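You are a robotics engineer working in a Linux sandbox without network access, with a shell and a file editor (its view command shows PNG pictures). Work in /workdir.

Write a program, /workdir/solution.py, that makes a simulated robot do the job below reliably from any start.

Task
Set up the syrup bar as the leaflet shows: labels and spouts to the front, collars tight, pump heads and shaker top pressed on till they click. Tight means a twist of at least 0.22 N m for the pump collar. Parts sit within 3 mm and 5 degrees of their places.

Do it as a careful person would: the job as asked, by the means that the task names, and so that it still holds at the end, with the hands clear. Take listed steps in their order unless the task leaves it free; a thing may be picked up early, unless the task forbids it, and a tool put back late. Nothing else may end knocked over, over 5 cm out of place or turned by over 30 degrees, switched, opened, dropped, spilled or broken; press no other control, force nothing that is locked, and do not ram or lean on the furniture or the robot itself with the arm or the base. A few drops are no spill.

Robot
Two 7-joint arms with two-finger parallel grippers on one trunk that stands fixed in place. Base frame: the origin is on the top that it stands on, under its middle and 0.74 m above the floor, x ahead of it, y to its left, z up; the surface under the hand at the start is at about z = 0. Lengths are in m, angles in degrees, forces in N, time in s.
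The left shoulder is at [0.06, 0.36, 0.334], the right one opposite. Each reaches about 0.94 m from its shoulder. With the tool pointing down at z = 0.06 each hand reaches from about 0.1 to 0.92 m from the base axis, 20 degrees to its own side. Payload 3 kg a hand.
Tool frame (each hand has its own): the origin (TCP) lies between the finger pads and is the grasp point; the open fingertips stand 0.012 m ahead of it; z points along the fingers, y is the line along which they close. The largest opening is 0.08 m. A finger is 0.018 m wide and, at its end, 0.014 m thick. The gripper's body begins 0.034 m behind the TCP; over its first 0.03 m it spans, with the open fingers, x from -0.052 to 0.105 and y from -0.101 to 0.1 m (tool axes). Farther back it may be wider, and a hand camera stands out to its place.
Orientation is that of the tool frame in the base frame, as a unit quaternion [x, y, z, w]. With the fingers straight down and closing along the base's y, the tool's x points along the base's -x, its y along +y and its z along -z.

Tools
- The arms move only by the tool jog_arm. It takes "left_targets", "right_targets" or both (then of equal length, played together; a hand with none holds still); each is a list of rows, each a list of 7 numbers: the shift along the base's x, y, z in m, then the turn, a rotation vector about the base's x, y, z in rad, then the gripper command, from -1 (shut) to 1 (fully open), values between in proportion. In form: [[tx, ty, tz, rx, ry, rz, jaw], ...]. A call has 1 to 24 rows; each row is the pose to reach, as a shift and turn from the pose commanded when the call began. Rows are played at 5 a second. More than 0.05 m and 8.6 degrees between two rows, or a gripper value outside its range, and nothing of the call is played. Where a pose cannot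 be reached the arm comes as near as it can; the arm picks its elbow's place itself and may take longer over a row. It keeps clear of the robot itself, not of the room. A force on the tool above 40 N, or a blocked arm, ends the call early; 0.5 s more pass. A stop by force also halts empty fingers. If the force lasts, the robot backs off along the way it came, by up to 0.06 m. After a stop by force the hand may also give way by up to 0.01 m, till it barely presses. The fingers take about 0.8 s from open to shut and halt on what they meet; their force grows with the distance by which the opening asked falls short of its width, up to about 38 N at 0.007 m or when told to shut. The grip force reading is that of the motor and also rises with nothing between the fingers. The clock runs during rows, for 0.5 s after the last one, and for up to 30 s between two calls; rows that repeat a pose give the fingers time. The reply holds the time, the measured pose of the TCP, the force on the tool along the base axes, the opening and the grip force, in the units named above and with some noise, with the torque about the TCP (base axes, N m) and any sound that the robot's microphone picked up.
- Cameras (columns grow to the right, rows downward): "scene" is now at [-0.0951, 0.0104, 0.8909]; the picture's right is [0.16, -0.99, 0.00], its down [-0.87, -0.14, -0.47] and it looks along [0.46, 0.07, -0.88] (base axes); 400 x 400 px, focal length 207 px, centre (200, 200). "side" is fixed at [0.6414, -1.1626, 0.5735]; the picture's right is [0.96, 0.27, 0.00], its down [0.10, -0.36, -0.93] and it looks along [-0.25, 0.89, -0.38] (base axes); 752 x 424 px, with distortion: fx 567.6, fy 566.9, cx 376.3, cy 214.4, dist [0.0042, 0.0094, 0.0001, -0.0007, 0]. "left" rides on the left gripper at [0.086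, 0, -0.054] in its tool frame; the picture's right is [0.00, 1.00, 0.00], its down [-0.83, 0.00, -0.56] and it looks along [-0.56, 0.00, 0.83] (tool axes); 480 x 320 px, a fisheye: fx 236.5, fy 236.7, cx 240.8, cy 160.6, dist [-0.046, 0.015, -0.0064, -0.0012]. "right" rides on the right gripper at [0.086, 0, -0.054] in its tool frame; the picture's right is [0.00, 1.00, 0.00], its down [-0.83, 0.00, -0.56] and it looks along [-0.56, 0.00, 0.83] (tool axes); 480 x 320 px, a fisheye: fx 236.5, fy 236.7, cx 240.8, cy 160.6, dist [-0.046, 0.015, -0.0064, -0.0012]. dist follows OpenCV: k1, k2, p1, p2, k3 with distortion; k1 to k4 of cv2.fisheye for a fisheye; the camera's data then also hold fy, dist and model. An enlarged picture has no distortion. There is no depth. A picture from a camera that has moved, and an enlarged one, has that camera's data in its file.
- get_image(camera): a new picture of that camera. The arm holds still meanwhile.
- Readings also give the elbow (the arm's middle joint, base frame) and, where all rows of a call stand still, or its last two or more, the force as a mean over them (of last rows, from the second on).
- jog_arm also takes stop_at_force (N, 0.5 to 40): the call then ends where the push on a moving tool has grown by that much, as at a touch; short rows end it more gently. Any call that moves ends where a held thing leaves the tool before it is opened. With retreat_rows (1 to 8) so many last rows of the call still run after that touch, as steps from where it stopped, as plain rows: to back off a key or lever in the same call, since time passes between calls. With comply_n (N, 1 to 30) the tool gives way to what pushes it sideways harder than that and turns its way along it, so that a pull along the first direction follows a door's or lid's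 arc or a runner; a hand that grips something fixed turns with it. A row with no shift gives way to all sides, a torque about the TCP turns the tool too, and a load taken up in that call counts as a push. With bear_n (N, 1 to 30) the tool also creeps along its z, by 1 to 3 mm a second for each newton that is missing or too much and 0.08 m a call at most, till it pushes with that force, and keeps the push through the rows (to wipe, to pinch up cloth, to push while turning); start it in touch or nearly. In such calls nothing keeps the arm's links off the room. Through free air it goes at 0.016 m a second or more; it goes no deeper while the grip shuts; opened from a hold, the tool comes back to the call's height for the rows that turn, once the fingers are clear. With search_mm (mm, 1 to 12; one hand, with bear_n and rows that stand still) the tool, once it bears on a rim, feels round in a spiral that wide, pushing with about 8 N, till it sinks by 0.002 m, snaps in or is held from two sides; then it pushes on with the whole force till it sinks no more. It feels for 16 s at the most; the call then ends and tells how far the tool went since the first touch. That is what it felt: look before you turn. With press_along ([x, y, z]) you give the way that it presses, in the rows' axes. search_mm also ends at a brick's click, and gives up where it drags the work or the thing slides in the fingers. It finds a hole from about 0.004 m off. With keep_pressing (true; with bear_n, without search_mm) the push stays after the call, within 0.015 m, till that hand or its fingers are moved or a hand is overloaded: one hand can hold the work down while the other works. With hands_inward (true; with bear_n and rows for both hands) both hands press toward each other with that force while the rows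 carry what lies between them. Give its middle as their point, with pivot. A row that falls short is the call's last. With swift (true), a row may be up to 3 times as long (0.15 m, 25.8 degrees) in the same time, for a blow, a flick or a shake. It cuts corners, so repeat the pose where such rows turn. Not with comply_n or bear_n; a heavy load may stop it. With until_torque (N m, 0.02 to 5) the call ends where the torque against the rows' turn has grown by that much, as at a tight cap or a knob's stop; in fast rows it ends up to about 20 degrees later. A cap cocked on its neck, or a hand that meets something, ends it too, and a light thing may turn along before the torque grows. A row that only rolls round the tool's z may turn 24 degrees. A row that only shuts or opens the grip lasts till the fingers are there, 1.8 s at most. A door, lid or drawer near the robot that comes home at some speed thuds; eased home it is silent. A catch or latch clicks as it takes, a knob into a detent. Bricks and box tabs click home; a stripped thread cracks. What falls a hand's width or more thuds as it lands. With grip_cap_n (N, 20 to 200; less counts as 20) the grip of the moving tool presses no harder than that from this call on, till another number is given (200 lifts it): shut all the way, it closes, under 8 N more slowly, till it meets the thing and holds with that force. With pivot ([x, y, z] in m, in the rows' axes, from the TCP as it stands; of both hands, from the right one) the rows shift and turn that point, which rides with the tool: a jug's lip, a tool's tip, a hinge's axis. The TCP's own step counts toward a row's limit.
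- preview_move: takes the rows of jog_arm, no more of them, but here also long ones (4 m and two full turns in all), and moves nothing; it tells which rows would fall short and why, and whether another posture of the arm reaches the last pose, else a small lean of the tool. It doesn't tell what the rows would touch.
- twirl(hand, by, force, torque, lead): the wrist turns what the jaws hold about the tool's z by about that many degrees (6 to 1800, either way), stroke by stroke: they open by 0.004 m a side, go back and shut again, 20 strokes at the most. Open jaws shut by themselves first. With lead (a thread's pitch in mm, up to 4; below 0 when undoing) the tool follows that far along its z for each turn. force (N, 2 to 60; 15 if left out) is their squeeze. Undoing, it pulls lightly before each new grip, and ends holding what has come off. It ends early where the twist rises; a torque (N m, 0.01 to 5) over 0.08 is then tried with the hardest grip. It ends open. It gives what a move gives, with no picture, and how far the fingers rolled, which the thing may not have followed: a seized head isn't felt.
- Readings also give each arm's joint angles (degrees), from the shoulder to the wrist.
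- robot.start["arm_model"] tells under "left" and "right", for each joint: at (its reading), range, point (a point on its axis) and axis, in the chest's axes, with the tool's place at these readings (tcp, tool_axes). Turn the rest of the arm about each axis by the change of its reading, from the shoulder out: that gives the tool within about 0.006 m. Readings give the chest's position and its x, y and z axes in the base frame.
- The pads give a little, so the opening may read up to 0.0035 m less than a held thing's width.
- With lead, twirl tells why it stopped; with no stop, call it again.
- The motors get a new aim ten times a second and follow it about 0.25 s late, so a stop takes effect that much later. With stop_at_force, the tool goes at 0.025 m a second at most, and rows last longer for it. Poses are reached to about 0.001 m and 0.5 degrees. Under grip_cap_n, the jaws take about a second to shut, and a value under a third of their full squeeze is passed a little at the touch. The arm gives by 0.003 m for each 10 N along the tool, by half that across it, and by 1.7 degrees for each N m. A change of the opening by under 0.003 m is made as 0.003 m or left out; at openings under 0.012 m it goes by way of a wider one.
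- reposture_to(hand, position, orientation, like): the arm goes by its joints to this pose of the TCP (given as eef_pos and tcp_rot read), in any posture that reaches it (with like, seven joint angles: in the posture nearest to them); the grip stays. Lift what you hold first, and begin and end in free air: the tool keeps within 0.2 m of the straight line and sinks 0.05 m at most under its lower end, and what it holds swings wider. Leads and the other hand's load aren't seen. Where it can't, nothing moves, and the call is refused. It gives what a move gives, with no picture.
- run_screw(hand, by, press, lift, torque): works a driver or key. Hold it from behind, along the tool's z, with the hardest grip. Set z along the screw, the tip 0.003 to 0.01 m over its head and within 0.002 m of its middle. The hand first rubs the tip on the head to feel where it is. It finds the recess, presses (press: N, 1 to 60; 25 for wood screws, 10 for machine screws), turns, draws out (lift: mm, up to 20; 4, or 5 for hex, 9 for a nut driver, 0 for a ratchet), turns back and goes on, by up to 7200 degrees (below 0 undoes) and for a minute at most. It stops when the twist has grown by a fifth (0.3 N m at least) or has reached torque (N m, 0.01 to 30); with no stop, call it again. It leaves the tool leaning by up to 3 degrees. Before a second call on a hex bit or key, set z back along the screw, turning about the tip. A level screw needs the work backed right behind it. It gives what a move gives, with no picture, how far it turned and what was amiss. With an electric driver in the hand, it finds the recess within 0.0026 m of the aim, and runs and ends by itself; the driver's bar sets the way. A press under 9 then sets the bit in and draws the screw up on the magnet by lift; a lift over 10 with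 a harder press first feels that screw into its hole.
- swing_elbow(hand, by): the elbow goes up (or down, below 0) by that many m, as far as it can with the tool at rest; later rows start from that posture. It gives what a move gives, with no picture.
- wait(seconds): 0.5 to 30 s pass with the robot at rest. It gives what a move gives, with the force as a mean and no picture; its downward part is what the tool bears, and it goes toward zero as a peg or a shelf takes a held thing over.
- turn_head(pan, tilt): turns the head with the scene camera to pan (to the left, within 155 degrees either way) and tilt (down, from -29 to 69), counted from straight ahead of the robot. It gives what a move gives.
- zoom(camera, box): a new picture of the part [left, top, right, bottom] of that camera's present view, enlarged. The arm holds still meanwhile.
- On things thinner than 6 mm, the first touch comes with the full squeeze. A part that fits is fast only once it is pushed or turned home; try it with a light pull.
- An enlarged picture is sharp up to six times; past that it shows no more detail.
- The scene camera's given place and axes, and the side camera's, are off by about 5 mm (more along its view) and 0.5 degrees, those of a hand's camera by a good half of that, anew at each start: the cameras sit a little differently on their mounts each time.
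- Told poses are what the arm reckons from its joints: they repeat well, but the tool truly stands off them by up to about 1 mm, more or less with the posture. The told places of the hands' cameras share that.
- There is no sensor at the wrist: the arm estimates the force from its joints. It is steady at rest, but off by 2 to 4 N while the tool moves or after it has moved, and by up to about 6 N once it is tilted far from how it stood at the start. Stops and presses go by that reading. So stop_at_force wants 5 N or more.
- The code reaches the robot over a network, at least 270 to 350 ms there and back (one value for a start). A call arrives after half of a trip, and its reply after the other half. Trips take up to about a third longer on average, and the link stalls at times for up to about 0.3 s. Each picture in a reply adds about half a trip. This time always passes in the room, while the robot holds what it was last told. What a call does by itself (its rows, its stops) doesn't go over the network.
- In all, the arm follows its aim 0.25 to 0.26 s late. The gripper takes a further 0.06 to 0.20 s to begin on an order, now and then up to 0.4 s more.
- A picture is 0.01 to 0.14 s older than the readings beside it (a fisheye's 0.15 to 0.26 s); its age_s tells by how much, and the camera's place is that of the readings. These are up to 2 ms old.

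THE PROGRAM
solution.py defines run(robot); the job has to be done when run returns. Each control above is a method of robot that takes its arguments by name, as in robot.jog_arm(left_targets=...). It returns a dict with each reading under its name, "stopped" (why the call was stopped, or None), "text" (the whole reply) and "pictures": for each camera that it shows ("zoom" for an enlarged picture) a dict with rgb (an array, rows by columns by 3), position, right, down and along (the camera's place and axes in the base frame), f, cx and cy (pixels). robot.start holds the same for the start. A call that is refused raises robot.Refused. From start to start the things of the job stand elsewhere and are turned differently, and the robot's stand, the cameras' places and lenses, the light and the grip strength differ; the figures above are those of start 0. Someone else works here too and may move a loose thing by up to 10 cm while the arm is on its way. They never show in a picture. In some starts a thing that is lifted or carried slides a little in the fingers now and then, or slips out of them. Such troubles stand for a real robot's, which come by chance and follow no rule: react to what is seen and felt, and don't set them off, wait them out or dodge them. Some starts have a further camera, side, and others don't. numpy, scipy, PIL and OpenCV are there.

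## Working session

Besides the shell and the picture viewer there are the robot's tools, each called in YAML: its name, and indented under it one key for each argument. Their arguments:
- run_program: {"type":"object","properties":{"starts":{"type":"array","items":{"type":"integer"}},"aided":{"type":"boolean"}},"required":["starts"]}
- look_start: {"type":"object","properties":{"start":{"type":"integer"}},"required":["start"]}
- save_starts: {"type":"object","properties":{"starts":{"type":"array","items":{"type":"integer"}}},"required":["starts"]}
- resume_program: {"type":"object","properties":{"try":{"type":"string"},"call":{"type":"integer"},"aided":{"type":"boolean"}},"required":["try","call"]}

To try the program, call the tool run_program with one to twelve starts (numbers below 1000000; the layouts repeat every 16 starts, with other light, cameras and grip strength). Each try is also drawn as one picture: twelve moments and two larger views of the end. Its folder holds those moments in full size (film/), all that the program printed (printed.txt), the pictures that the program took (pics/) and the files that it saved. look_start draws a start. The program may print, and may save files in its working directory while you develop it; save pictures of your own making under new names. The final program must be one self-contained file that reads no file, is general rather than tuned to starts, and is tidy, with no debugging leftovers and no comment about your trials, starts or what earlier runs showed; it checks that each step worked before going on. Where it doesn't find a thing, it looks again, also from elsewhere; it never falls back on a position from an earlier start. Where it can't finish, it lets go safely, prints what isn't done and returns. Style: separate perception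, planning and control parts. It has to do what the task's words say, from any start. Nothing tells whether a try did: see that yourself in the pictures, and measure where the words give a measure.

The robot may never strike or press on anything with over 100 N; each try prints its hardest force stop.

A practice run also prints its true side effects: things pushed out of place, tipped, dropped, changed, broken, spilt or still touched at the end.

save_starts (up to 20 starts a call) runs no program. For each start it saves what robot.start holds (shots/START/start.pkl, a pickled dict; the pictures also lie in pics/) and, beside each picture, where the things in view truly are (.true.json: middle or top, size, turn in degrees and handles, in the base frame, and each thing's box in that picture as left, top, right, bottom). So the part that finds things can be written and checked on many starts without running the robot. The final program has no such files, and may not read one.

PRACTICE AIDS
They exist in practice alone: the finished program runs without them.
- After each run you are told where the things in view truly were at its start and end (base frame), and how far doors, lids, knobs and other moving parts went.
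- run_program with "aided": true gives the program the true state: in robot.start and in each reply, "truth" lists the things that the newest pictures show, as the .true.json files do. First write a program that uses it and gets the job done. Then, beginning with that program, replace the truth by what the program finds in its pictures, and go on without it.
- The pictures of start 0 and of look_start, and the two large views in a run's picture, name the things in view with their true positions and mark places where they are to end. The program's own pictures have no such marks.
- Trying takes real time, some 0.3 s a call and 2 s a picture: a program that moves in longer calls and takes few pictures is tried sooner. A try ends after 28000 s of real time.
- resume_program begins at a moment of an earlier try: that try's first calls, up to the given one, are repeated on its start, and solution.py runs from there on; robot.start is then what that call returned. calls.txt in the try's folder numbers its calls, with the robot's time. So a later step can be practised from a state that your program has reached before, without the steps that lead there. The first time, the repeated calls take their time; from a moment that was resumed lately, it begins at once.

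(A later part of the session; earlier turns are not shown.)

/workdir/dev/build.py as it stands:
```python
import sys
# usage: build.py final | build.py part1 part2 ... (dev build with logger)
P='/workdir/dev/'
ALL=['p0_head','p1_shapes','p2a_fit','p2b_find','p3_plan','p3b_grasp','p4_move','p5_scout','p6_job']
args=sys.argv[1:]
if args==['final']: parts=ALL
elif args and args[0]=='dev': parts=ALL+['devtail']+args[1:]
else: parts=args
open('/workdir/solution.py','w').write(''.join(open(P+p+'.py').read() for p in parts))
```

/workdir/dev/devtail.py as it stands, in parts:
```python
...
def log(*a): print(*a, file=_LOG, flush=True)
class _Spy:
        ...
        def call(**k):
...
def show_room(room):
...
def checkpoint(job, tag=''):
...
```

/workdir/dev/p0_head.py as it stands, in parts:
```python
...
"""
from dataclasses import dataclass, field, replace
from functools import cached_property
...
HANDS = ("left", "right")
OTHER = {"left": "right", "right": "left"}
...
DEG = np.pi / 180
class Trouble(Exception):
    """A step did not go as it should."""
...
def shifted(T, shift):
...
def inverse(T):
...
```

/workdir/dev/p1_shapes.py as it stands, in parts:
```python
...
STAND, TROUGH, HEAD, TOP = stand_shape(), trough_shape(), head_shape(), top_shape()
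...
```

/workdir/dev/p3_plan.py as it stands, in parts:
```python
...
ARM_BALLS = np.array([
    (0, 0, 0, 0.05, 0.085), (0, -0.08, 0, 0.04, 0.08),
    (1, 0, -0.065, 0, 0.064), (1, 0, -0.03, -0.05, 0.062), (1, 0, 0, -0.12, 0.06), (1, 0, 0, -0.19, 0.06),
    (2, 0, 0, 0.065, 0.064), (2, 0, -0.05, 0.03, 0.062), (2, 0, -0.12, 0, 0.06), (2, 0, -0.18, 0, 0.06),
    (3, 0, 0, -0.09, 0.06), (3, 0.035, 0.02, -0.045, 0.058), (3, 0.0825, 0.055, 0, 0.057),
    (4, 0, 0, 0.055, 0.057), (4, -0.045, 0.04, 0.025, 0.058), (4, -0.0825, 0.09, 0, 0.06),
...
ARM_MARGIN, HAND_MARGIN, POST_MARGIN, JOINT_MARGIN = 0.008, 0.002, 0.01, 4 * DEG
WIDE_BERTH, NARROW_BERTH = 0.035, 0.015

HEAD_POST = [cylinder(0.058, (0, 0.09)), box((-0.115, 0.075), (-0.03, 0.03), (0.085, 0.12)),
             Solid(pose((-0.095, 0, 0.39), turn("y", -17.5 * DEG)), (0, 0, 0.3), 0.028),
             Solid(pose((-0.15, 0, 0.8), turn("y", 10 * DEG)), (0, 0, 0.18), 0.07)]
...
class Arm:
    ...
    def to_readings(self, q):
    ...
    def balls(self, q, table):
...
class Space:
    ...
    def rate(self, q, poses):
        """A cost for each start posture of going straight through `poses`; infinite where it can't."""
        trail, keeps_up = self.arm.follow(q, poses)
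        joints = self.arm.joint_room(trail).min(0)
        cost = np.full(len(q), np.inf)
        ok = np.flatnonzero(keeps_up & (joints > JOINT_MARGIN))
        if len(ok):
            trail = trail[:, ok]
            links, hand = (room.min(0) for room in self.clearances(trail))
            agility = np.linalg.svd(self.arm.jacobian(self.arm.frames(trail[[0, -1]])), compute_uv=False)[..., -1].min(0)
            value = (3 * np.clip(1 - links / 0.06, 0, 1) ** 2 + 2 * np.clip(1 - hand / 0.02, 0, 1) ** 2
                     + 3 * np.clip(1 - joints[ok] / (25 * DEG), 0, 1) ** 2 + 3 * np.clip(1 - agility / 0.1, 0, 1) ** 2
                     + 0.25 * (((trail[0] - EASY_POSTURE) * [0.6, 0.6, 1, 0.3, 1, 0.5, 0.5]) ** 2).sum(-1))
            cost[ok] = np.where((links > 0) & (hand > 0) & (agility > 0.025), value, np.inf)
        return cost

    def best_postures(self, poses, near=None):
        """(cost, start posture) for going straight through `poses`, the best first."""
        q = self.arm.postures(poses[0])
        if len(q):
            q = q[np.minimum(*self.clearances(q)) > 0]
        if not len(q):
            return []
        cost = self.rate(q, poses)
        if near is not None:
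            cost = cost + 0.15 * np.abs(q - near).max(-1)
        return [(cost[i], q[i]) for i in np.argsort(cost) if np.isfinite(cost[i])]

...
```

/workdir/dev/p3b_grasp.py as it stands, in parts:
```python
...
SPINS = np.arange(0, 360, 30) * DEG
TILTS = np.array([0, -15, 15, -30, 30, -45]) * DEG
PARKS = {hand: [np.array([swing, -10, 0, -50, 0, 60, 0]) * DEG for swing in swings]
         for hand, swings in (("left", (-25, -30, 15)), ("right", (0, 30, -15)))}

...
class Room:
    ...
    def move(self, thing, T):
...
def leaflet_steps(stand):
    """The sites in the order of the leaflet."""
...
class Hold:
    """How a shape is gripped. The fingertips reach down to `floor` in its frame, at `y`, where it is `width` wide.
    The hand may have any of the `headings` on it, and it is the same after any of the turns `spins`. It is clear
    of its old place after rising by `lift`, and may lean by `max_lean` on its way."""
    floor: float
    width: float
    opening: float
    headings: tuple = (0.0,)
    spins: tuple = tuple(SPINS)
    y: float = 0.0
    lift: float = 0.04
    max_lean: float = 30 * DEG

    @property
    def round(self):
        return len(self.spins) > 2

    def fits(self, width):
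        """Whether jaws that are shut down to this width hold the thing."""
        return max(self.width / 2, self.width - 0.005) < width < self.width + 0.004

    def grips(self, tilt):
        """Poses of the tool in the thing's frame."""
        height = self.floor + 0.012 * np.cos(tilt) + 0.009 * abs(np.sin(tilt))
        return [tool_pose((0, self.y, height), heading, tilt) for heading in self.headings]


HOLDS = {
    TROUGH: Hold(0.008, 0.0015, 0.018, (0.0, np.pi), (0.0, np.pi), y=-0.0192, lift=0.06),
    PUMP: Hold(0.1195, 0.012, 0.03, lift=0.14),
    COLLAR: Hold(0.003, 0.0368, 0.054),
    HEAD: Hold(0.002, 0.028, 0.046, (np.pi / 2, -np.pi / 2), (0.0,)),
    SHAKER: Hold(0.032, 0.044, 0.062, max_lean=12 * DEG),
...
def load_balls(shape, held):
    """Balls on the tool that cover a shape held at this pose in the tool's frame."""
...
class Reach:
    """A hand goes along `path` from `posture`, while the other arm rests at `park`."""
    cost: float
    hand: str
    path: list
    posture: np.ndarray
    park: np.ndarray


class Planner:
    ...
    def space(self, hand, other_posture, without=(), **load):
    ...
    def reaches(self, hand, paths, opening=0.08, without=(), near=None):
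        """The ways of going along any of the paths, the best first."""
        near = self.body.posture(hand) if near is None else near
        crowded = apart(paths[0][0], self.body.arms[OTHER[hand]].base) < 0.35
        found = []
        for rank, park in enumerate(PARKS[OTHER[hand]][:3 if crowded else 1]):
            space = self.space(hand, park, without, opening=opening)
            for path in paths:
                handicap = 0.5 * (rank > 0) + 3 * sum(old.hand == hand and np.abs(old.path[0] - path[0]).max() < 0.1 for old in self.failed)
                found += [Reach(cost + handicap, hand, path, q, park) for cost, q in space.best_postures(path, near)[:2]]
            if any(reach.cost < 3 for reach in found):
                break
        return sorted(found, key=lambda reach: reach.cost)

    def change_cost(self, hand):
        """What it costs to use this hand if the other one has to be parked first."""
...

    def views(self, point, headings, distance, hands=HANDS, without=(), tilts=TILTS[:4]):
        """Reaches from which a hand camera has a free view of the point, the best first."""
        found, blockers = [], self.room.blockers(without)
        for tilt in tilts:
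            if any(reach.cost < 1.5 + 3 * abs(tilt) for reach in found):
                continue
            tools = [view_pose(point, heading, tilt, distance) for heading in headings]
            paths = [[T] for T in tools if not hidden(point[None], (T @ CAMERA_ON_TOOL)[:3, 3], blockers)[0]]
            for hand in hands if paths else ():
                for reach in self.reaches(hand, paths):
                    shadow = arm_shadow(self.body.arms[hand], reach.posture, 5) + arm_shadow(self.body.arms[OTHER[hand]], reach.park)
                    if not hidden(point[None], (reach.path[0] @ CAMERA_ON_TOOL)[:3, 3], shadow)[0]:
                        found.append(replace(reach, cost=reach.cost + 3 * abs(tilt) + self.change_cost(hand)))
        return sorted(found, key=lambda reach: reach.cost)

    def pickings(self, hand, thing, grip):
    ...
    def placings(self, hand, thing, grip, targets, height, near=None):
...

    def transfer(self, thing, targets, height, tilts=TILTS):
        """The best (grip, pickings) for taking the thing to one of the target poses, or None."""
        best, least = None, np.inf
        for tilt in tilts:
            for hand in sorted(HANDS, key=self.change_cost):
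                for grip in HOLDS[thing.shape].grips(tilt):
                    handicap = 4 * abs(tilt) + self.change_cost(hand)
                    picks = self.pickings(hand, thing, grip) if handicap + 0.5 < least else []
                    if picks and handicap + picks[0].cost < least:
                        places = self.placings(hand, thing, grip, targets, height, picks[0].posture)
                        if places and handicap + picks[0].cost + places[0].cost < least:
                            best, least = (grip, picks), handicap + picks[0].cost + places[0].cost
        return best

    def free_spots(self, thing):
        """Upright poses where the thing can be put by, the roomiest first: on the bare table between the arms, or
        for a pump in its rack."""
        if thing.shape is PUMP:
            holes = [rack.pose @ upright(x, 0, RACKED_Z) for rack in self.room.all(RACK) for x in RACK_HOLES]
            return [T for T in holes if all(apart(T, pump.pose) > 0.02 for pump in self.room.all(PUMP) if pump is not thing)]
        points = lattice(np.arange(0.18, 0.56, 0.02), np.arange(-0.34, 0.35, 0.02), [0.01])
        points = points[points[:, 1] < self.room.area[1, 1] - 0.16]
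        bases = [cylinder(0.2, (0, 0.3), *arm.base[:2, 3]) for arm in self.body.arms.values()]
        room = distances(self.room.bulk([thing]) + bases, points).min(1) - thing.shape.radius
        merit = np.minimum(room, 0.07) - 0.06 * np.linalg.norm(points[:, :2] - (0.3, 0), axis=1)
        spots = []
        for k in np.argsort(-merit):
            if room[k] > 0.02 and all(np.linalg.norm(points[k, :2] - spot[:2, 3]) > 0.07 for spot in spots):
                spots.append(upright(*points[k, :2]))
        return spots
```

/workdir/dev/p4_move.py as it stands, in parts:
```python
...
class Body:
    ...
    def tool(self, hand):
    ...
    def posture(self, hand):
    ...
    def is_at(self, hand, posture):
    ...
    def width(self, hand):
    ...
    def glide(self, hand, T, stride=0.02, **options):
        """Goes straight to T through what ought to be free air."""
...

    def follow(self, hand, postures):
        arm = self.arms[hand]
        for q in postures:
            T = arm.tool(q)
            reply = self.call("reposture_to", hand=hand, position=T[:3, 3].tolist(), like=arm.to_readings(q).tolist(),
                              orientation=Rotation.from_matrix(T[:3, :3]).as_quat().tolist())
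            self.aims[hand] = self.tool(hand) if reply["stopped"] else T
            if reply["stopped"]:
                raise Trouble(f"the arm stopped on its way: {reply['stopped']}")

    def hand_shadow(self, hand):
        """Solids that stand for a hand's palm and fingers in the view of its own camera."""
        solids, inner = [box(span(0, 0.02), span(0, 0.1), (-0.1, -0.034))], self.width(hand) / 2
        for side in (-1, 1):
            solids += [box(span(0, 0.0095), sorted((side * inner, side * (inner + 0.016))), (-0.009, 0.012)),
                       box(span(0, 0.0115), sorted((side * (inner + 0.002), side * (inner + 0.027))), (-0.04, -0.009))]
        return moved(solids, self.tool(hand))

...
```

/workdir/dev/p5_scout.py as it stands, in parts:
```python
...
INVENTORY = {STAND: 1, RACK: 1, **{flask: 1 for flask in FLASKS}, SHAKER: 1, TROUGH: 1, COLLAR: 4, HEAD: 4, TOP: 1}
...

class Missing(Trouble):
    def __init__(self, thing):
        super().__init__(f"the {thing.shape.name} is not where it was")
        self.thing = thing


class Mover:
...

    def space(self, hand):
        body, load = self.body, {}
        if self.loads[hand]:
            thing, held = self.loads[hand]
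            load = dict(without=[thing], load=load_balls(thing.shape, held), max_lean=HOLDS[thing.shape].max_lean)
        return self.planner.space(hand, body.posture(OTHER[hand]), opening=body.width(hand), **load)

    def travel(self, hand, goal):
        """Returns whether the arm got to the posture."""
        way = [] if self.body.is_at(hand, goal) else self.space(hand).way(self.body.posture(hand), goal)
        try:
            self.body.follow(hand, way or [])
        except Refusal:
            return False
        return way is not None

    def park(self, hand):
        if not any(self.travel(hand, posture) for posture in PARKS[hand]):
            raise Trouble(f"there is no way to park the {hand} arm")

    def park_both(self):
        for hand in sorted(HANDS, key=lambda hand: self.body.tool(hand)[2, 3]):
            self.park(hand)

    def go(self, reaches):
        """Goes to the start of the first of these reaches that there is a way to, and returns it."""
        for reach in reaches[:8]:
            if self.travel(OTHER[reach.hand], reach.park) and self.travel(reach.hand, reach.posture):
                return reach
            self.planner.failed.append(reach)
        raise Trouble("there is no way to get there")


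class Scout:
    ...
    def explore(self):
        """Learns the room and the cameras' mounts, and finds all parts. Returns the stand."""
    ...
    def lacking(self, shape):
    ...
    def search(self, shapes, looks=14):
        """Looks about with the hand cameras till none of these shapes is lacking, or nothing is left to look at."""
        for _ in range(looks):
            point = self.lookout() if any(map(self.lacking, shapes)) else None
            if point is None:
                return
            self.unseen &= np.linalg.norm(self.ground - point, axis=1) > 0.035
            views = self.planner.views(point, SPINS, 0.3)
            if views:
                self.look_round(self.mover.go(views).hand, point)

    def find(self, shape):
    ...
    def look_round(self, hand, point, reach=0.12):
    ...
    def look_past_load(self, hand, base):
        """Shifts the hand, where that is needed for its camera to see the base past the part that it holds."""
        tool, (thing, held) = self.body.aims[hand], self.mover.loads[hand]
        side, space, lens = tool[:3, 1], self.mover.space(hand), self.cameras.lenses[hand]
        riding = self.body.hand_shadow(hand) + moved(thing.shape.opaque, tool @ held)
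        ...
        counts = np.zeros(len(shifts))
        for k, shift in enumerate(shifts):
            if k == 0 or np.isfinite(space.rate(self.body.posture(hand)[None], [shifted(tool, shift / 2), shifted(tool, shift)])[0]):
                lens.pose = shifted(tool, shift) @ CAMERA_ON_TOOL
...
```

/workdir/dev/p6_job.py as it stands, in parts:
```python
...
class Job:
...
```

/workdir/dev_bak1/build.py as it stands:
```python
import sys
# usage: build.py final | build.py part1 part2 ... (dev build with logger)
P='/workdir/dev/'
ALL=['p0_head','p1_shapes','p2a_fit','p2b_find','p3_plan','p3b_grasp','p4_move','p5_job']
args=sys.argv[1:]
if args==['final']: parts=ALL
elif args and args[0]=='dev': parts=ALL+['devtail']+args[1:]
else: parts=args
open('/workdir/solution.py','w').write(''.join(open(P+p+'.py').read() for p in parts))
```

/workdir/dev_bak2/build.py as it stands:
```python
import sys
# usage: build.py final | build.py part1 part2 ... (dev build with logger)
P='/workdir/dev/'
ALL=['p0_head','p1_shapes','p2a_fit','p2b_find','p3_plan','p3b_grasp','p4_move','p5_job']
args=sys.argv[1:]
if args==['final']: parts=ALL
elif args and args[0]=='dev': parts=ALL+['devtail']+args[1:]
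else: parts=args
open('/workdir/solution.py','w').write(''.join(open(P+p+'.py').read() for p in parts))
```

```bash
cd /workdir; python3 - <<'E'
def sub(p,*pairs):
    s=open(p).read()
    for a,b in pairs:
        assert s.count(a)==1,(p,a,s.count(a))
        s=s.replace(a,b)
    open(p,'w').write(s)
open('/workdir/dev/sub.py','w').write('''def sub(p,*pairs):
    p='/workdir/dev/'+p+'.py'; s=open(p).read()
    for a,b in pairs:
        if isinstance(a,tuple): i=s.index(a[0]); a=s[i:s.index(a[1],i) if a[1] else len(s)]
        assert s.count(a)==1,(p,a,s.count(a))
        s=s.replace(a,b)
    open(p,'w').write(s)
''')
exec(open('/workdir/dev/sub.py').read())
sub('p3_plan',
('''WIDE_BERTH, NARROW_BERTH = 0.035, 0.015
''','''WIDE_BERTH, NARROW_BERTH = 0.035, 0.015
# The robot makes no move by the joints that brings this ball of the forearm so near to that one of the other shoulder.
FOREARM_BALL, SHOULDER_BALL, SHOULDER_BERTH = 19, 6, 0.3
'''),
('''            value = (3 * np.clip(1 - links / 0.06, 0, 1) ** 2''','''            forearm = self.arm.balls(trail[[0, -1]], ARM_BALLS[[FOREARM_BALL]])[..., 0, :]
            cramped = np.linalg.norm(forearm - self.other_centres[SHOULDER_BALL], axis=-1).min(0) < SHOULDER_BERTH
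            value = (1.5 * cramped + 3 * np.clip(1 - links / 0.06, 0, 1) ** 2'''),
('[0.6, 0.6, 1, 0.3, 1, 0.5, 0.5]','[0.6, 0.7, 1, 0.3, 1.2, 0.5, 0.5]'),
('''    def best_postures(''','''    def allows(self, q, poses):
        return bool(np.isfinite(self.rate(q[None], poses)[0]))

    def best_postures('''))
sub('p3b_grasp',
('("right", (0, 30, -15))','("right", (0, 35, -15))'),
("if any(reach.cost < 3 for reach in found):","if any(reach.cost < 2.2 for reach in found):"),
("tilts=TILTS[:4]):","tilts=TILTS[:5]):"),
("max_lean: float = 30 * DEG","max_lean: float = 50 * DEG"),
("HEAD: Hold(0.002, 0.028, 0.046, (np.pi / 2, -np.pi / 2), (0.0,)),","HEAD: Hold(0.002, 0.028, 0.046, tuple(np.radians([90, -90, 70, 110, -70, -110, 55, 125, -55, -125])), (0.0,)),"),
(('    def transfer(self','    def free_spots'),'''    def carrying(self, hand, other_posture, thing, held):
        hold = HOLDS[thing.shape]
        return self.space(hand, other_posture, [thing], opening=hold.width, load=load_balls(thing.shape, held), max_lean=hold.max_lean)

    def connects(self, thing, grip, picking, placing):
        lifted = self.body.arms[picking.hand].follow(picking.posture[None], picking.path)[0][-1, 0]
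        return self.carrying(picking.hand, placing.park, thing, inverse(grip)).way(lifted, placing.posture) is not None

    def transfer(self, thing, targets, height, tilts=TILTS, limit=np.inf):
        """The best (grip, pickings) that cost less than `limit` for taking the thing to one of the target poses, or None."""
        best = None
        for tilt in tilts:
            for hand in sorted(HANDS, key=self.change_cost):
                for rank, grip in enumerate(HOLDS[thing.shape].grips(tilt)):
                    handicap = 4 * abs(tilt) + self.change_cost(hand) + 0.2 * (rank // 2) * (thing.shape is HEAD)
                    picks = self.pickings(hand, thing, grip) if handicap + 0.5 < limit else []
                    if picks and handicap + picks[0].cost < limit:
                        for place in self.placings(hand, thing, grip, targets, height, picks[0].posture)[:3]:
                            cost = handicap + picks[0].cost + place.cost
                            if cost < limit and self.connects(thing, grip, picks[0], place):
                                best, limit = (grip, picks), cost
        return best

'''))
sub('p5_scout',
(('    def space(self, hand):','    def park(self'),'''    def space(self, hand):
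        other = self.body.posture(OTHER[hand])
        if self.loads[hand]:
            return self.planner.carrying(hand, other, *self.loads[hand])
        return self.planner.space(hand, other, opening=self.body.width(hand))

    def steer(self, hand, goal):
        """Takes the tool by rows along the line that a move of the joints to the goal would give it."""
        start = self.body.posture(hand)
        steps = np.linspace(0, 1, int(np.abs(goal - start).max() / (20 * DEG)) + 2)[:, None]
        poses = self.body.arms[hand].tool(start + steps * (goal - start))
        if not self.space(hand).allows(start, poses):
            return False
        for T in poses[1:]:
            self.body.glide(hand, T)
        return True

    def travel(self, hand, goal):
        """Returns whether the tool got to where the posture has it."""
        for _ in range(4):
            way = [] if self.body.is_at(hand, goal) else self.space(hand).way(self.body.posture(hand), goal)
            if way is None:
                return False
            refused = next((q for q in way if not self.body.reposture(hand, q)), None)
            if refused is None:
                return True
            if not self.steer(hand, refused):
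                return False
            if refused is way[-1]:
                return True
        return False

'''),
('''            if self.travel(OTHER[reach.hand], reach.park) and self.travel(reach.hand, reach.posture):
                return reach
''','''            hand = reach.hand
            if self.travel(OTHER[hand], reach.park) and self.travel(hand, reach.posture):
                if self.body.is_at(hand, reach.posture) or reach.space.allows(self.body.posture(hand), reach.path):
                    return reach
'''),
('''            views = self.planner.views(point, SPINS, 0.3)
            if views:
                self.look_round(self.mover.go(views).hand, point)
''','''            with suppress(NoWay):
                self.look_round(self.mover.go(self.planner.views(point, SPINS, 0.3)).hand, point)
'''),
('raise Trouble("there is no way to get there")','raise NoWay("there is no way to get there")'),
('class Missing(Trouble):','''class NoWay(Trouble):
    """The arm can't be brought to where it is wanted."""


class Missing(Trouble):'''),
("np.isfinite(space.rate(self.body.posture(hand)[None], [shifted(tool, shift / 2), shifted(tool, shift)])[0])","space.allows(self.body.posture(hand), [shifted(tool, shift / 2), shifted(tool, shift)])"))
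sub('p3b_grasp',
('''while the other arm rests at `park`."""''','''while the other arm rests at `park`, within `space`."""'''),
('''    park: np.ndarray
''','''    park: np.ndarray
    space: Space
'''),("hand, path, q, park)","hand, path, q, park, space)"))
sub('p0_head',("from dataclasses","from contextlib import suppress\nfrom dataclasses"))
sub('p4_move',(('    def follow(self','    def hand_shadow'),'''    def reposture(self, hand, q):
        """Moves the joints straight to the posture. Returns whether the robot made that move."""
        arm, T = self.arms[hand], self.arms[hand].tool(q)
        for _ in range(3):
            with suppress(Refusal):
                reply = self.call("reposture_to", hand=hand, position=T[:3, 3].tolist(), like=arm.to_readings(q).tolist(),
                                  orientation=Rotation.from_matrix(T[:3, :3]).as_quat().tolist())
                self.aims[hand] = self.tool(hand) if reply["stopped"] else T
                if reply["stopped"]:
                    raise Trouble(f"the arm stopped on its way: {reply['stopped']}")
                return True
        return False

'''))
E
cat > dev/x1.py <<'E'

def experiment(robot):
    job = Job(robot)
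    job.sites = leaflet_steps(job.scout.explore()); checkpoint(job); show_room(job.room); log('LACKING', [s.name for s in INVENTORY if job.scout.lacking(s)])
E
python3 dev/build.py dev x1
```

```text
(no output)
```

run_program:
  starts: [0,1,3,5,6,7,8,9,10,11,12,13]
  aided: true

```text
start 0: the program ran to its end; ended at 97 s after 38 calls; force stops 0; side effects: none; picture: runs/023_start0/film.png
truly, at the start (base frame, m): syrup stand middle [0.432, 0.036, 0.022], turned -90.0 degrees; drip trough middle [0.323, 0.049, 0.01], turned -90.0 degrees; cake batter syrup flask middle [0.605, 0.294, 0.068], turned 87.0 degrees; pump middle [0.488, -0.254, 0.084], turned -92.0 degrees; chocolate syrup flask middle [0.335, 0.304, 0.068], turned 155.0 degrees; pump middle [0.486, -0.306, 0.084], turned -92.0 degrees; raspberry syrup flask middle [0.313, 0.541, 0.068], turned 54.0 degrees; pump middle [0.485, -0.358, 0.084], turned -92.0 degrees; mint syrup flask middle [0.101, 0.201, 0.068], turned -18.0 degrees; pump middle [0.483, -0.41, 0.084], turned -92.0 degrees; sprinkle shaker middle [0.418, 0.443, 0.034], turned -180.0 degrees; pump collar middle [0.208, -0.178, 0.009], turned -122.0 degrees; pump head middle [0.353, -0.217, 0.011], turned -10.0 degrees; pump collar middle [0.258, -0.303, 0.009], turned -68.0 degrees; pump head middle [0.384, -0.378, 0.011], turned 140.0 degrees; pump collar middle [0.179, -0.299, 0.009], turned -75.0 degrees
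truly, at the end (base frame, m): syrup stand middle [0.432, 0.036, 0.022], turned -90.0 degrees; drip trough middle [0.323, 0.049, 0.01], turned -90.0 degrees; cake batter syrup flask middle [0.605, 0.294, 0.068], turned 87.0 degrees; pump middle [0.488, -0.254, 0.084], turned -92.0 degrees; chocolate syrup flask middle [0.335, 0.304, 0.068], turned 155.0 degrees; pump middle [0.486, -0.306, 0.084], turned -92.0 degrees; raspberry syrup flask middle [0.313, 0.541, 0.068], turned 54.0 degrees; pump middle [0.485, -0.358, 0.084], turned -92.0 degrees; mint syrup flask middle [0.101, 0.201, 0.068], turned -18.0 degrees; pump middle [0.483, -0.41, 0.084], turned -92.0 degrees; sprinkle shaker middle [0.418, 0.443, 0.034], turned -180.0 degrees; pump collar middle [0.208, -0.178, 0.009], turned -122.0 degrees; pump head middle [0.353, -0.217, 0.011], turned -10.0 degrees; pump collar middle [0.258, -0.303, 0.009], turned -68.0 degrees; pump head middle [0.384, -0.378, 0.011], turned 140.0 degrees; pump collar middle [0.179, -0.299, 0.009], turned -75.0 degrees

start 1: the program ran to its end; ended at 91 s after 38 calls; force stops 0; side effects: none; picture: runs/023_start1/film.png
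truly, at the start (base frame, m): syrup stand middle [0.387, -0.157, 0.022], turned -89.0 degrees; drip trough middle [0.269, -0.099, 0.01], turned -87.0 degrees; cake batter syrup flask middle [0.112, 0.227, 0.068], turned -179.0 degrees; pump middle [0.536, -0.434, 0.084], turned -119.0 degrees; chocolate syrup flask middle [0.483, 0.3, 0.068], turned 24.0 degrees; pump middle [0.511, -0.48, 0.084], turned -119.0 degrees; raspberry syrup flask middle [0.478, 0.111, 0.068], turned -178.0 degrees; pump middle [0.486, -0.525, 0.084], turned -119.0 degrees; mint syrup flask middle [0.19, -0.003, 0.068], turned -14.0 degrees; pump middle [0.461, -0.571, 0.084], turned -119.0 degrees; sprinkle shaker middle [0.235, 0.3, 0.034], turned 130.0 degrees; pump collar middle [0.19, -0.337, 0.009], turned -99.0 degrees; pump head middle [0.335, -0.4, 0.011], turned 70.0 degrees; pump collar middle [0.241, -0.42, 0.009], turned -69.0 degrees; pump head middle [0.365, -0.509, 0.011], turned 27.0 degrees; pump collar middle [0.169, -0.524, 0.009], turned 147.0 degrees
truly, at the end (base frame, m): syrup stand middle [0.387, -0.157, 0.022], turned -89.0 degrees; drip trough middle [0.269, -0.099, 0.01], turned -87.0 degrees; cake batter syrup flask middle [0.112, 0.227, 0.068], turned -179.0 degrees; pump middle [0.536, -0.434, 0.084], turned -119.0 degrees; chocolate syrup flask middle [0.483, 0.3, 0.068], turned 24.0 degrees; pump middle [0.511, -0.48, 0.084], turned -119.0 degrees; raspberry syrup flask middle [0.478, 0.111, 0.068], turned -178.0 degrees; pump middle [0.486, -0.525, 0.084], turned -119.0 degrees; mint syrup flask middle [0.19, -0.003, 0.068], turned -14.0 degrees; pump middle [0.461, -0.571, 0.084], turned -119.0 degrees; sprinkle shaker middle [0.235, 0.3, 0.034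], turned 130.0 degrees; pump collar middle [0.19, -0.337, 0.009], turned -99.0 degrees; pump head middle [0.335, -0.4, 0.011], turned 70.0 degrees; pump collar middle [0.241, -0.42, 0.009], turned -69.0 degrees; pump head middle [0.365, -0.509, 0.011], turned 27.0 degrees; pump collar middle [0.169, -0.524, 0.009], turned 147.0 degrees

start 3: the program ran to its end; ended at 88 s after 38 calls; force stops 0; side effects: none; picture: runs/023_start3/film.png
truly, at the start (base frame, m): syrup stand middle [0.392, -0.154, 0.022], turned 90.0 degrees; drip trough middle [0.24, -0.112, 0.01], turned -93.0 degrees; cake batter syrup flask middle [0.362, 0.198, 0.068], turned -29.0 degrees; pump middle [0.49, -0.406, 0.084], turned -95.0 degrees; chocolate syrup flask middle [0.118, -0.083, 0.068], turned 83.0 degrees; pump middle [0.486, -0.458, 0.084], turned -95.0 degrees; raspberry syrup flask middle [0.466, 0.236, 0.068], turned 20.0 degrees; pump middle [0.481, -0.51, 0.084], turned -95.0 degrees; mint syrup flask middle [0.133, 0.005, 0.068], turned 171.0 degrees; pump middle [0.477, -0.562, 0.084], turned -95.0 degrees; sprinkle shaker middle [0.366, 0.34, 0.034], turned -82.0 degrees; pump collar middle [0.28, -0.384, 0.009], turned -101.0 degrees; pump head middle [0.403, -0.448, 0.011], turned -7.0 degrees; pump collar middle [0.188, -0.458, 0.009], turned -57.0 degrees; pump head middle [0.333, -0.483, 0.011], turned -121.0 degrees; pump collar middle [0.208, -0.534, 0.009], turned -98.0 degrees
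truly, at the end (base frame, m): syrup stand middle [0.392, -0.154, 0.022], turned 90.0 degrees; drip trough middle [0.24, -0.112, 0.01], turned -93.0 degrees; cake batter syrup flask middle [0.362, 0.198, 0.068], turned -29.0 degrees; pump middle [0.49, -0.406, 0.084], turned -95.0 degrees; chocolate syrup flask middle [0.118, -0.083, 0.068], turned 83.0 degrees; pump middle [0.486, -0.458, 0.084], turned -95.0 degrees; raspberry syrup flask middle [0.466, 0.236, 0.068], turned 20.0 degrees; pump middle [0.481, -0.51, 0.084], turned -95.0 degrees; mint syrup flask middle [0.133, 0.005, 0.068], turned 171.0 degrees; pump middle [0.477, -0.562, 0.084], turned -95.0 degrees; sprinkle shaker middle [0.366, 0.34, 0.034], turned -82.0 degrees; pump collar middle [0.28, -0.384, 0.009], turned -101.0 degrees; pump head middle [0.403, -0.448, 0.011], turned -7.0 degrees; pump collar middle [0.188, -0.458, 0.009], turned -57.0 degrees; pump head middle [0.333, -0.483, 0.011], turned -121.0 degrees; pump collar middle [0.208, -0.534, 0.009], turned -98.0 degrees

start 5: the program ran to its end; ended at 183 s after 78 calls; force stops 0; side effects: none; picture: runs/023_start5/film.png
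truly, at the start (base frame, m): syrup stand middle [0.38, -0.05, 0.022], turned -89.0 degrees; drip trough middle [0.508, 0.027, 0.01], turned -99.0 degrees; cake batter syrup flask middle [0.436, 0.244, 0.068], turned -175.0 degrees; pump middle [0.482, -0.354, 0.084], turned -105.0 degrees; chocolate syrup flask middle [0.506, 0.471, 0.068], turned 173.0 degrees; pump middle [0.468, -0.405, 0.084], turned -105.0 degrees; raspberry syrup flask middle [0.498, 0.348, 0.068], turned -135.0 degrees; pump middle [0.455, -0.455, 0.084], turned -105.0 degrees; mint syrup flask middle [0.208, 0.011, 0.068], turned 123.0 degrees; pump middle [0.442, -0.505, 0.084], turned -105.0 degrees; sprinkle shaker middle [0.23, 0.412, 0.034], turned -48.0 degrees; pump collar middle [0.168, -0.248, 0.009], turned 109.0 degrees; pump head middle [0.328, -0.306, 0.011], turned -11.0 degrees; pump collar middle [0.227, -0.219, 0.009], turned -91.0 degrees; pump head middle [0.349, -0.401, 0.011], turned -20.0 degrees; pump collar middle [0.232, -0.449, 0.009], turned -94.0 degrees
truly, at the end (base frame, m): syrup stand middle [0.38, -0.05, 0.022], turned -89.0 degrees; drip trough middle [0.508, 0.027, 0.01], turned -99.0 degrees; cake batter syrup flask middle [0.436, 0.244, 0.068], turned -175.0 degrees; pump middle [0.482, -0.354, 0.084], turned -105.0 degrees; chocolate syrup flask middle [0.506, 0.471, 0.068], turned 173.0 degrees; pump middle [0.468, -0.405, 0.084], turned -105.0 degrees; raspberry syrup flask middle [0.498, 0.348, 0.068], turned -135.0 degrees; pump middle [0.455, -0.455, 0.084], turned -105.0 degrees; mint syrup flask middle [0.208, 0.011, 0.068], turned 123.0 degrees; pump middle [0.442, -0.505, 0.084], turned -105.0 degrees; sprinkle shaker middle [0.23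, 0.412, 0.034], turned -48.0 degrees; pump collar middle [0.168, -0.248, 0.009], turned 109.0 degrees; pump head middle [0.328, -0.306, 0.011], turned -11.0 degrees; pump collar middle [0.227, -0.219, 0.009], turned -91.0 degrees; pump head middle [0.349, -0.401, 0.011], turned -20.0 degrees; pump collar middle [0.232, -0.449, 0.009], turned -94.0 degrees

start 6: the program ran to its end; ended at 96 s after 39 calls; force stops 0; side effects: none; picture: runs/023_start6/film.png
truly, at the start (base frame, m): syrup stand middle [0.367, -0.011, 0.022], turned -87.0 degrees; drip trough middle [0.174, -0.002, 0.01], turned 54.0 degrees; cake batter syrup flask middle [0.355, 0.255, 0.068], turned -160.0 degrees; pump middle [0.416, -0.355, 0.084], turned -62.0 degrees; chocolate syrup flask middle [0.583, 0.41, 0.068], turned -24.0 degrees; pump middle [0.441, -0.401, 0.084], turned -62.0 degrees; raspberry syrup flask middle [0.489, 0.021, 0.068], turned 53.0 degrees; pump middle [0.465, -0.447, 0.084], turned -62.0 degrees; mint syrup flask middle [0.513, 0.26, 0.068], turned -8.0 degrees; pump middle [0.49, -0.493, 0.084], turned -62.0 degrees; sprinkle shaker middle [0.346, 0.335, 0.034], turned -76.0 degrees; pump collar middle [0.136, -0.214, 0.009], turned 123.0 degrees; pump head middle [0.311, -0.269, 0.011], turned -3.0 degrees; pump collar middle [0.223, -0.34, 0.009], turned -136.0 degrees; pump head middle [0.328, -0.381, 0.011], turned -6.0 degrees; pump collar middle [0.227, -0.413, 0.009], turned -62.0 degrees
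truly, at the end (base frame, m): syrup stand middle [0.367, -0.011, 0.022], turned -87.0 degrees; drip trough middle [0.174, -0.002, 0.01], turned 54.0 degrees; cake batter syrup flask middle [0.355, 0.255, 0.068], turned -160.0 degrees; pump middle [0.416, -0.355, 0.084], turned -62.0 degrees; chocolate syrup flask middle [0.583, 0.41, 0.068], turned -24.0 degrees; pump middle [0.441, -0.401, 0.084], turned -62.0 degrees; raspberry syrup flask middle [0.489, 0.021, 0.068], turned 53.0 degrees; pump middle [0.465, -0.447, 0.084], turned -62.0 degrees; mint syrup flask middle [0.513, 0.26, 0.068], turned -8.0 degrees; pump middle [0.49, -0.493, 0.084], turned -62.0 degrees; sprinkle shaker middle [0.346, 0.335, 0.034], turned -76.0 degrees; pump collar middle [0.136, -0.214, 0.009], turned 123.0 degrees; pump head middle [0.311, -0.269, 0.011], turned -3.0 degrees; pump collar middle [0.223, -0.34, 0.009], turned -136.0 degrees; pump head middle [0.328, -0.381, 0.011], turned -6.0 degrees; pump collar middle [0.227, -0.413, 0.009], turned -62.0 degrees

start 7: the program ran to its end; ended at 125 s after 53 calls; force stops 0; side effects: none; picture: runs/023_start7/film.png
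truly, at the start (base frame, m): syrup stand middle [0.39, 0.16, 0.022], turned -90.0 degrees; drip trough middle [0.18, 0.229, 0.01], turned -89.0 degrees; cake batter syrup flask middle [0.506, 0.184, 0.068], turned -155.0 degrees; pump middle [0.43, -0.135, 0.084], turned -58.0 degrees; chocolate syrup flask middle [0.274, 0.189, 0.068], turned -130.0 degrees; pump middle [0.457, -0.179, 0.084], turned -58.0 degrees; raspberry syrup flask middle [0.332, 0.419, 0.068], turned -6.0 degrees; pump middle [0.485, -0.223, 0.084], turned -58.0 degrees; mint syrup flask middle [0.193, 0.654, 0.068], turned -87.0 degrees; pump middle [0.512, -0.267, 0.084], turned -58.0 degrees; sprinkle shaker middle [0.368, 0.597, 0.034], turned -129.0 degrees; pump collar middle [0.233, -0.081, 0.009], turned -65.0 degrees; pump head middle [0.336, -0.086, 0.011], turned 5.0 degrees; pump collar middle [0.152, -0.124, 0.009], turned -118.0 degrees; pump head middle [0.322, -0.19, 0.011], turned -19.0 degrees; pump collar middle [0.196, -0.208, 0.009], turned -69.0 degrees
truly, at the end (base frame, m): syrup stand middle [0.39, 0.16, 0.022], turned -90.0 degrees; drip trough middle [0.18, 0.229, 0.01], turned -89.0 degrees; cake batter syrup flask middle [0.506, 0.184, 0.068], turned -155.0 degrees; pump middle [0.43, -0.135, 0.084], turned -58.0 degrees; chocolate syrup flask middle [0.274, 0.189, 0.068], turned -130.0 degrees; pump middle [0.457, -0.179, 0.084], turned -58.0 degrees; raspberry syrup flask middle [0.332, 0.419, 0.068], turned -6.0 degrees; pump middle [0.485, -0.223, 0.084], turned -58.0 degrees; mint syrup flask middle [0.193, 0.654, 0.068], turned -87.0 degrees; pump middle [0.512, -0.267, 0.084], turned -58.0 degrees; sprinkle shaker middle [0.368, 0.597, 0.034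], turned -129.0 degrees; pump collar middle [0.233, -0.081, 0.009], turned -65.0 degrees; pump head middle [0.336, -0.086, 0.011], turned 5.0 degrees; pump collar middle [0.152, -0.124, 0.009], turned -118.0 degrees; pump head middle [0.322, -0.19, 0.011], turned -19.0 degrees; pump collar middle [0.196, -0.208, 0.009], turned -69.0 degrees

start 8: the program ran to its end; ended at 164 s after 72 calls; force stops 0; side effects: none; picture: runs/023_start8/film.png
truly, at the start (base frame, m): syrup stand middle [0.414, 0.186, 0.022], turned -88.0 degrees; drip trough middle [0.205, 0.177, 0.01], turned 53.0 degrees; cake batter syrup flask middle [0.176, 0.468, 0.068], turned -122.0 degrees; pump middle [0.433, -0.099, 0.084], turned -93.0 degrees; chocolate syrup flask middle [0.356, 0.484, 0.068], turned -156.0 degrees; pump middle [0.431, -0.151, 0.084], turned -93.0 degrees; raspberry syrup flask middle [0.63, 0.452, 0.068], turned 32.0 degrees; pump middle [0.428, -0.203, 0.084], turned -93.0 degrees; mint syrup flask middle [0.528, 0.452, 0.068], turned 110.0 degrees; pump middle [0.426, -0.255, 0.084], turned -93.0 degrees; sprinkle shaker middle [0.375, 0.628, 0.034], turned -87.0 degrees; pump collar middle [0.151, -0.005, 0.009], turned -55.0 degrees; pump head middle [0.347, -0.102, 0.011], turned 13.0 degrees; pump collar middle [0.185, -0.084, 0.009], turned -36.0 degrees; pump head middle [0.345, -0.194, 0.011], turned -9.0 degrees; pump collar middle [0.137, -0.208, 0.009], turned -126.0 degrees
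truly, at the end (base frame, m): syrup stand middle [0.414, 0.186, 0.022], turned -88.0 degrees; drip trough middle [0.205, 0.177, 0.01], turned 53.0 degrees; cake batter syrup flask middle [0.176, 0.468, 0.068], turned -122.0 degrees; pump middle [0.433, -0.099, 0.084], turned -93.0 degrees; chocolate syrup flask middle [0.356, 0.484, 0.068], turned -156.0 degrees; pump middle [0.431, -0.151, 0.084], turned -93.0 degrees; raspberry syrup flask middle [0.63, 0.452, 0.068], turned 32.0 degrees; pump middle [0.428, -0.203, 0.084], turned -93.0 degrees; mint syrup flask middle [0.528, 0.452, 0.068], turned 110.0 degrees; pump middle [0.426, -0.255, 0.084], turned -93.0 degrees; sprinkle shaker middle [0.375, 0.628, 0.034], turned -87.0 degrees; pump collar middle [0.151, -0.005, 0.009], turned -55.0 degrees; pump head middle [0.347, -0.102, 0.011], turned 13.0 degrees; pump collar middle [0.185, -0.084, 0.009], turned -36.0 degrees; pump head middle [0.345, -0.194, 0.011], turned -9.0 degrees; pump collar middle [0.137, -0.208, 0.009], turned -126.0 degrees

start 9: the program ran to its end; ended at 77 s after 35 calls; force stops 0; side effects: none; picture: runs/023_start9/film.png
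truly, at the start (base frame, m): syrup stand middle [0.422, -0.047, 0.022], turned -95.0 degrees; drip trough middle [0.189, 0.004, 0.01], turned -136.0 degrees; cake batter syrup flask middle [0.187, 0.348, 0.068], turned -8.0 degrees; pump middle [0.48, -0.364, 0.084], turned -116.0 degrees; chocolate syrup flask middle [0.507, 0.201, 0.068], turned 85.0 degrees; pump middle [0.458, -0.41, 0.084], turned -116.0 degrees; raspberry syrup flask middle [0.485, 0.35, 0.068], turned 156.0 degrees; pump middle [0.435, -0.457, 0.084], turned -116.0 degrees; mint syrup flask middle [0.395, 0.287, 0.068], turned 138.0 degrees; pump middle [0.413, -0.504, 0.084], turned -116.0 degrees; sprinkle shaker middle [0.379, 0.421, 0.034], turned 52.0 degrees; pump collar middle [0.145, -0.218, 0.009], turned 96.0 degrees; pump head middle [0.333, -0.298, 0.011], turned 4.0 degrees; pump collar middle [0.192, -0.291, 0.009], turned -72.0 degrees; pump head middle [0.336, -0.402, 0.011], turned 2.0 degrees; pump collar middle [0.234, -0.404, 0.009], turned -103.0 degrees
truly, at the end (base frame, m): syrup stand middle [0.422, -0.047, 0.022], turned -95.0 degrees; drip trough middle [0.189, 0.004, 0.01], turned -136.0 degrees; cake batter syrup flask middle [0.187, 0.348, 0.068], turned -8.0 degrees; pump middle [0.48, -0.364, 0.084], turned -116.0 degrees; chocolate syrup flask middle [0.507, 0.201, 0.068], turned 85.0 degrees; pump middle [0.458, -0.41, 0.084], turned -116.0 degrees; raspberry syrup flask middle [0.485, 0.35, 0.068], turned 156.0 degrees; pump middle [0.435, -0.457, 0.084], turned -116.0 degrees; mint syrup flask middle [0.395, 0.287, 0.068], turned 138.0 degrees; pump middle [0.413, -0.504, 0.084], turned -116.0 degrees; sprinkle shaker middle [0.379, 0.421, 0.034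], turned 52.0 degrees; pump collar middle [0.145, -0.218, 0.009], turned 96.0 degrees; pump head middle [0.333, -0.298, 0.011], turned 4.0 degrees; pump collar middle [0.192, -0.291, 0.009], turned -72.0 degrees; pump head middle [0.336, -0.402, 0.011], turned 2.0 degrees; pump collar middle [0.234, -0.404, 0.009], turned -103.0 degrees

start 10: the program ran to its end; ended at 102 s after 40 calls; force stops 0; side effects: none; picture: runs/023_start10/film.png
truly, at the start (base frame, m): syrup stand middle [0.458, 0.037, 0.022], turned -92.0 degrees; drip trough middle [0.259, 0.094, 0.01], turned -105.0 degrees; cake batter syrup flask middle [0.512, 0.362, 0.068], turned 174.0 degrees; pump middle [0.532, -0.245, 0.084], turned -119.0 degrees; chocolate syrup flask middle [0.079, 0.177, 0.068], turned -5.0 degrees; pump middle [0.507, -0.29, 0.084], turned -119.0 degrees; raspberry syrup flask middle [0.231, 0.532, 0.068], turned -90.0 degrees; pump middle [0.482, -0.336, 0.084], turned -119.0 degrees; mint syrup flask middle [0.416, 0.416, 0.068], turned -146.0 degrees; pump middle [0.456, -0.381, 0.084], turned -119.0 degrees; sprinkle shaker middle [0.447, 0.499, 0.034], turned 43.0 degrees; pump collar middle [0.25, -0.192, 0.009], turned -105.0 degrees; pump head middle [0.335, -0.135, 0.011], turned -3.0 degrees; pump collar middle [0.16, -0.136, 0.009], turned -84.0 degrees; pump head middle [0.33, -0.265, 0.011], turned 8.0 degrees; pump collar middle [0.121, -0.248, 0.009], turned 109.0 degrees
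truly, at the end (base frame, m): syrup stand middle [0.458, 0.037, 0.022], turned -92.0 degrees; drip trough middle [0.259, 0.094, 0.01], turned -105.0 degrees; cake batter syrup flask middle [0.512, 0.362, 0.068], turned 174.0 degrees; pump middle [0.532, -0.245, 0.084], turned -119.0 degrees; chocolate syrup flask middle [0.079, 0.177, 0.068], turned -5.0 degrees; pump middle [0.507, -0.29, 0.084], turned -119.0 degrees; raspberry syrup flask middle [0.231, 0.532, 0.068], turned -90.0 degrees; pump middle [0.482, -0.336, 0.084], turned -119.0 degrees; mint syrup flask middle [0.416, 0.416, 0.068], turned -146.0 degrees; pump middle [0.456, -0.381, 0.084], turned -119.0 degrees; sprinkle shaker middle [0.447, 0.499, 0.034], turned 43.0 degrees; pump collar middle [0.25, -0.192, 0.009], turned -105.0 degrees; pump head middle [0.335, -0.135, 0.011], turned -3.0 degrees; pump collar middle [0.16, -0.136, 0.009], turned -84.0 degrees; pump head middle [0.33, -0.265, 0.011], turned 8.0 degrees; pump collar middle [0.121, -0.248, 0.009], turned 109.0 degrees

start 11: the program ran to its end; ended at 94 s after 38 calls; force stops 0; side effects: none; picture: runs/023_start11/film.png
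truly, at the start (base frame, m): syrup stand middle [0.397, -0.128, 0.022], turned -90.0 degrees; drip trough middle [0.213, -0.107, 0.01], turned -85.0 degrees; cake batter syrup flask middle [0.447, 0.121, 0.068], turned 172.0 degrees; pump middle [0.471, -0.422, 0.084], turned -88.0 degrees; chocolate syrup flask middle [0.498, 0.209, 0.068], turned -7.0 degrees; pump middle [0.473, -0.474, 0.084], turned -88.0 degrees; raspberry syrup flask middle [0.044, 0.152, 0.068], turned 91.0 degrees; pump middle [0.475, -0.526, 0.084], turned -88.0 degrees; mint syrup flask middle [0.122, -0.082, 0.068], turned 25.0 degrees; pump middle [0.477, -0.578, 0.084], turned -88.0 degrees; sprinkle shaker middle [0.337, 0.173, 0.034], turned -111.0 degrees; pump collar middle [0.217, -0.365, 0.009], turned -93.0 degrees; pump head middle [0.381, -0.379, 0.011], turned -10.0 degrees; pump collar middle [0.316, -0.378, 0.009], turned -162.0 degrees; pump head middle [0.329, -0.512, 0.011], turned 85.0 degrees; pump collar middle [0.226, -0.482, 0.009], turned -86.0 degrees
truly, at the end (base frame, m): syrup stand middle [0.397, -0.128, 0.022], turned -90.0 degrees; drip trough middle [0.213, -0.107, 0.01], turned -85.0 degrees; cake batter syrup flask middle [0.447, 0.121, 0.068], turned 172.0 degrees; pump middle [0.471, -0.422, 0.084], turned -88.0 degrees; chocolate syrup flask middle [0.498, 0.209, 0.068], turned -7.0 degrees; pump middle [0.473, -0.474, 0.084], turned -88.0 degrees; raspberry syrup flask middle [0.044, 0.152, 0.068], turned 91.0 degrees; pump middle [0.475, -0.526, 0.084], turned -88.0 degrees; mint syrup flask middle [0.122, -0.082, 0.068], turned 25.0 degrees; pump middle [0.477, -0.578, 0.084], turned -88.0 degrees; sprinkle shaker middle [0.337, 0.173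, 0.034], turned -111.0 degrees; pump collar middle [0.217, -0.365, 0.009], turned -93.0 degrees; pump head middle [0.381, -0.379, 0.011], turned -10.0 degrees; pump collar middle [0.316, -0.378, 0.009], turned -162.0 degrees; pump head middle [0.329, -0.512, 0.011], turned 85.0 degrees; pump collar middle [0.226, -0.482, 0.009], turned -86.0 degrees

start 12: the program ran to its end; ended at 93 s after 38 calls; force stops 0; side effects: none; picture: runs/023_start12/film.png
truly, at the start (base frame, m): syrup stand middle [0.39, -0.14, 0.022], turned -90.0 degrees; drip trough middle [0.175, -0.146, 0.01], turned 44.0 degrees; cake batter syrup flask middle [0.547, 0.182, 0.068], turned 68.0 degrees; pump middle [0.505, -0.444, 0.084], turned -95.0 degrees; chocolate syrup flask middle [0.436, 0.274, 0.068], turned -55.0 degrees; pump middle [0.501, -0.496, 0.084], turned -95.0 degrees; raspberry syrup flask middle [0.505, -0.106, 0.068], turned 76.0 degrees; pump middle [0.497, -0.547, 0.084], turned -95.0 degrees; mint syrup flask middle [0.443, 0.139, 0.068], turned 55.0 degrees; pump middle [0.492, -0.599, 0.084], turned -95.0 degrees; sprinkle shaker middle [0.275, 0.286, 0.034], turned -85.0 degrees; pump collar middle [0.274, -0.32, 0.009], turned -93.0 degrees; pump head middle [0.413, -0.393, 0.011], turned 10.0 degrees; pump collar middle [0.27, -0.397, 0.009], turned -84.0 degrees; pump head middle [0.313, -0.476, 0.011], turned -2.0 degrees; pump collar middle [0.185, -0.504, 0.009], turned -89.0 degrees
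truly, at the end (base frame, m): syrup stand middle [0.39, -0.14, 0.022], turned -90.0 degrees; drip trough middle [0.175, -0.146, 0.01], turned 44.0 degrees; cake batter syrup flask middle [0.547, 0.182, 0.068], turned 68.0 degrees; pump middle [0.505, -0.444, 0.084], turned -95.0 degrees; chocolate syrup flask middle [0.436, 0.274, 0.068], turned -55.0 degrees; pump middle [0.501, -0.496, 0.084], turned -95.0 degrees; raspberry syrup flask middle [0.505, -0.106, 0.068], turned 76.0 degrees; pump middle [0.497, -0.547, 0.084], turned -95.0 degrees; mint syrup flask middle [0.443, 0.139, 0.068], turned 55.0 degrees; pump middle [0.492, -0.599, 0.084], turned -95.0 degrees; sprinkle shaker middle [0.275, 0.286, 0.034], turned -85.0 degrees; pump collar middle [0.274, -0.32, 0.009], turned -93.0 degrees; pump head middle [0.413, -0.393, 0.011], turned 10.0 degrees; pump collar middle [0.27, -0.397, 0.009], turned -84.0 degrees; pump head middle [0.313, -0.476, 0.011], turned -2.0 degrees; pump collar middle [0.185, -0.504, 0.009], turned -89.0 degrees

start 13: the program ran to its end; ended at 91 s after 39 calls; force stops 0; side effects: none; picture: runs/023_start13/film.png
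truly, at the start (base frame, m): syrup stand middle [0.384, -0.144, 0.022], turned -90.0 degrees; drip trough middle [0.244, -0.102, 0.01], turned 84.0 degrees; cake batter syrup flask middle [0.426, 0.194, 0.068], turned -33.0 degrees; pump middle [0.438, -0.415, 0.084], turned -88.0 degrees; chocolate syrup flask middle [0.052, 0.162, 0.068], turned 31.0 degrees; pump middle [0.44, -0.467, 0.084], turned -88.0 degrees; raspberry syrup flask middle [0.519, 0.207, 0.068], turned -117.0 degrees; pump middle [0.442, -0.519, 0.084], turned -88.0 degrees; mint syrup flask middle [0.502, -0.087, 0.068], turned -129.0 degrees; pump middle [0.444, -0.571, 0.084], turned -88.0 degrees; sprinkle shaker middle [0.406, 0.3, 0.034], turned -60.0 degrees; pump collar middle [0.225, -0.385, 0.009], turned -102.0 degrees; pump head middle [0.346, -0.401, 0.011], turned -26.0 degrees; pump collar middle [0.162, -0.431, 0.009], turned -101.0 degrees; pump head middle [0.334, -0.495, 0.011], turned -4.0 degrees; pump collar middle [0.232, -0.477, 0.009], turned -113.0 degrees
truly, at the end (base frame, m): syrup stand middle [0.384, -0.144, 0.022], turned -90.0 degrees; drip trough middle [0.244, -0.102, 0.01], turned 84.0 degrees; cake batter syrup flask middle [0.426, 0.194, 0.068], turned -33.0 degrees; pump middle [0.438, -0.415, 0.084], turned -88.0 degrees; chocolate syrup flask middle [0.052, 0.162, 0.068], turned 31.0 degrees; pump middle [0.44, -0.467, 0.084], turned -88.0 degrees; raspberry syrup flask middle [0.519, 0.207, 0.068], turned -117.0 degrees; pump middle [0.442, -0.519, 0.084], turned -88.0 degrees; mint syrup flask middle [0.502, -0.087, 0.068], turned -129.0 degrees; pump middle [0.444, -0.571, 0.084], turned -88.0 degrees; sprinkle shaker middle [0.406, 0.3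, 0.034], turned -60.0 degrees; pump collar middle [0.225, -0.385, 0.009], turned -102.0 degrees; pump head middle [0.346, -0.401, 0.011], turned -26.0 degrees; pump collar middle [0.162, -0.431, 0.009], turned -101.0 degrees; pump head middle [0.334, -0.495, 0.011], turned -4.0 degrees; pump collar middle [0.232, -0.477, 0.009], turned -113.0 degrees
```

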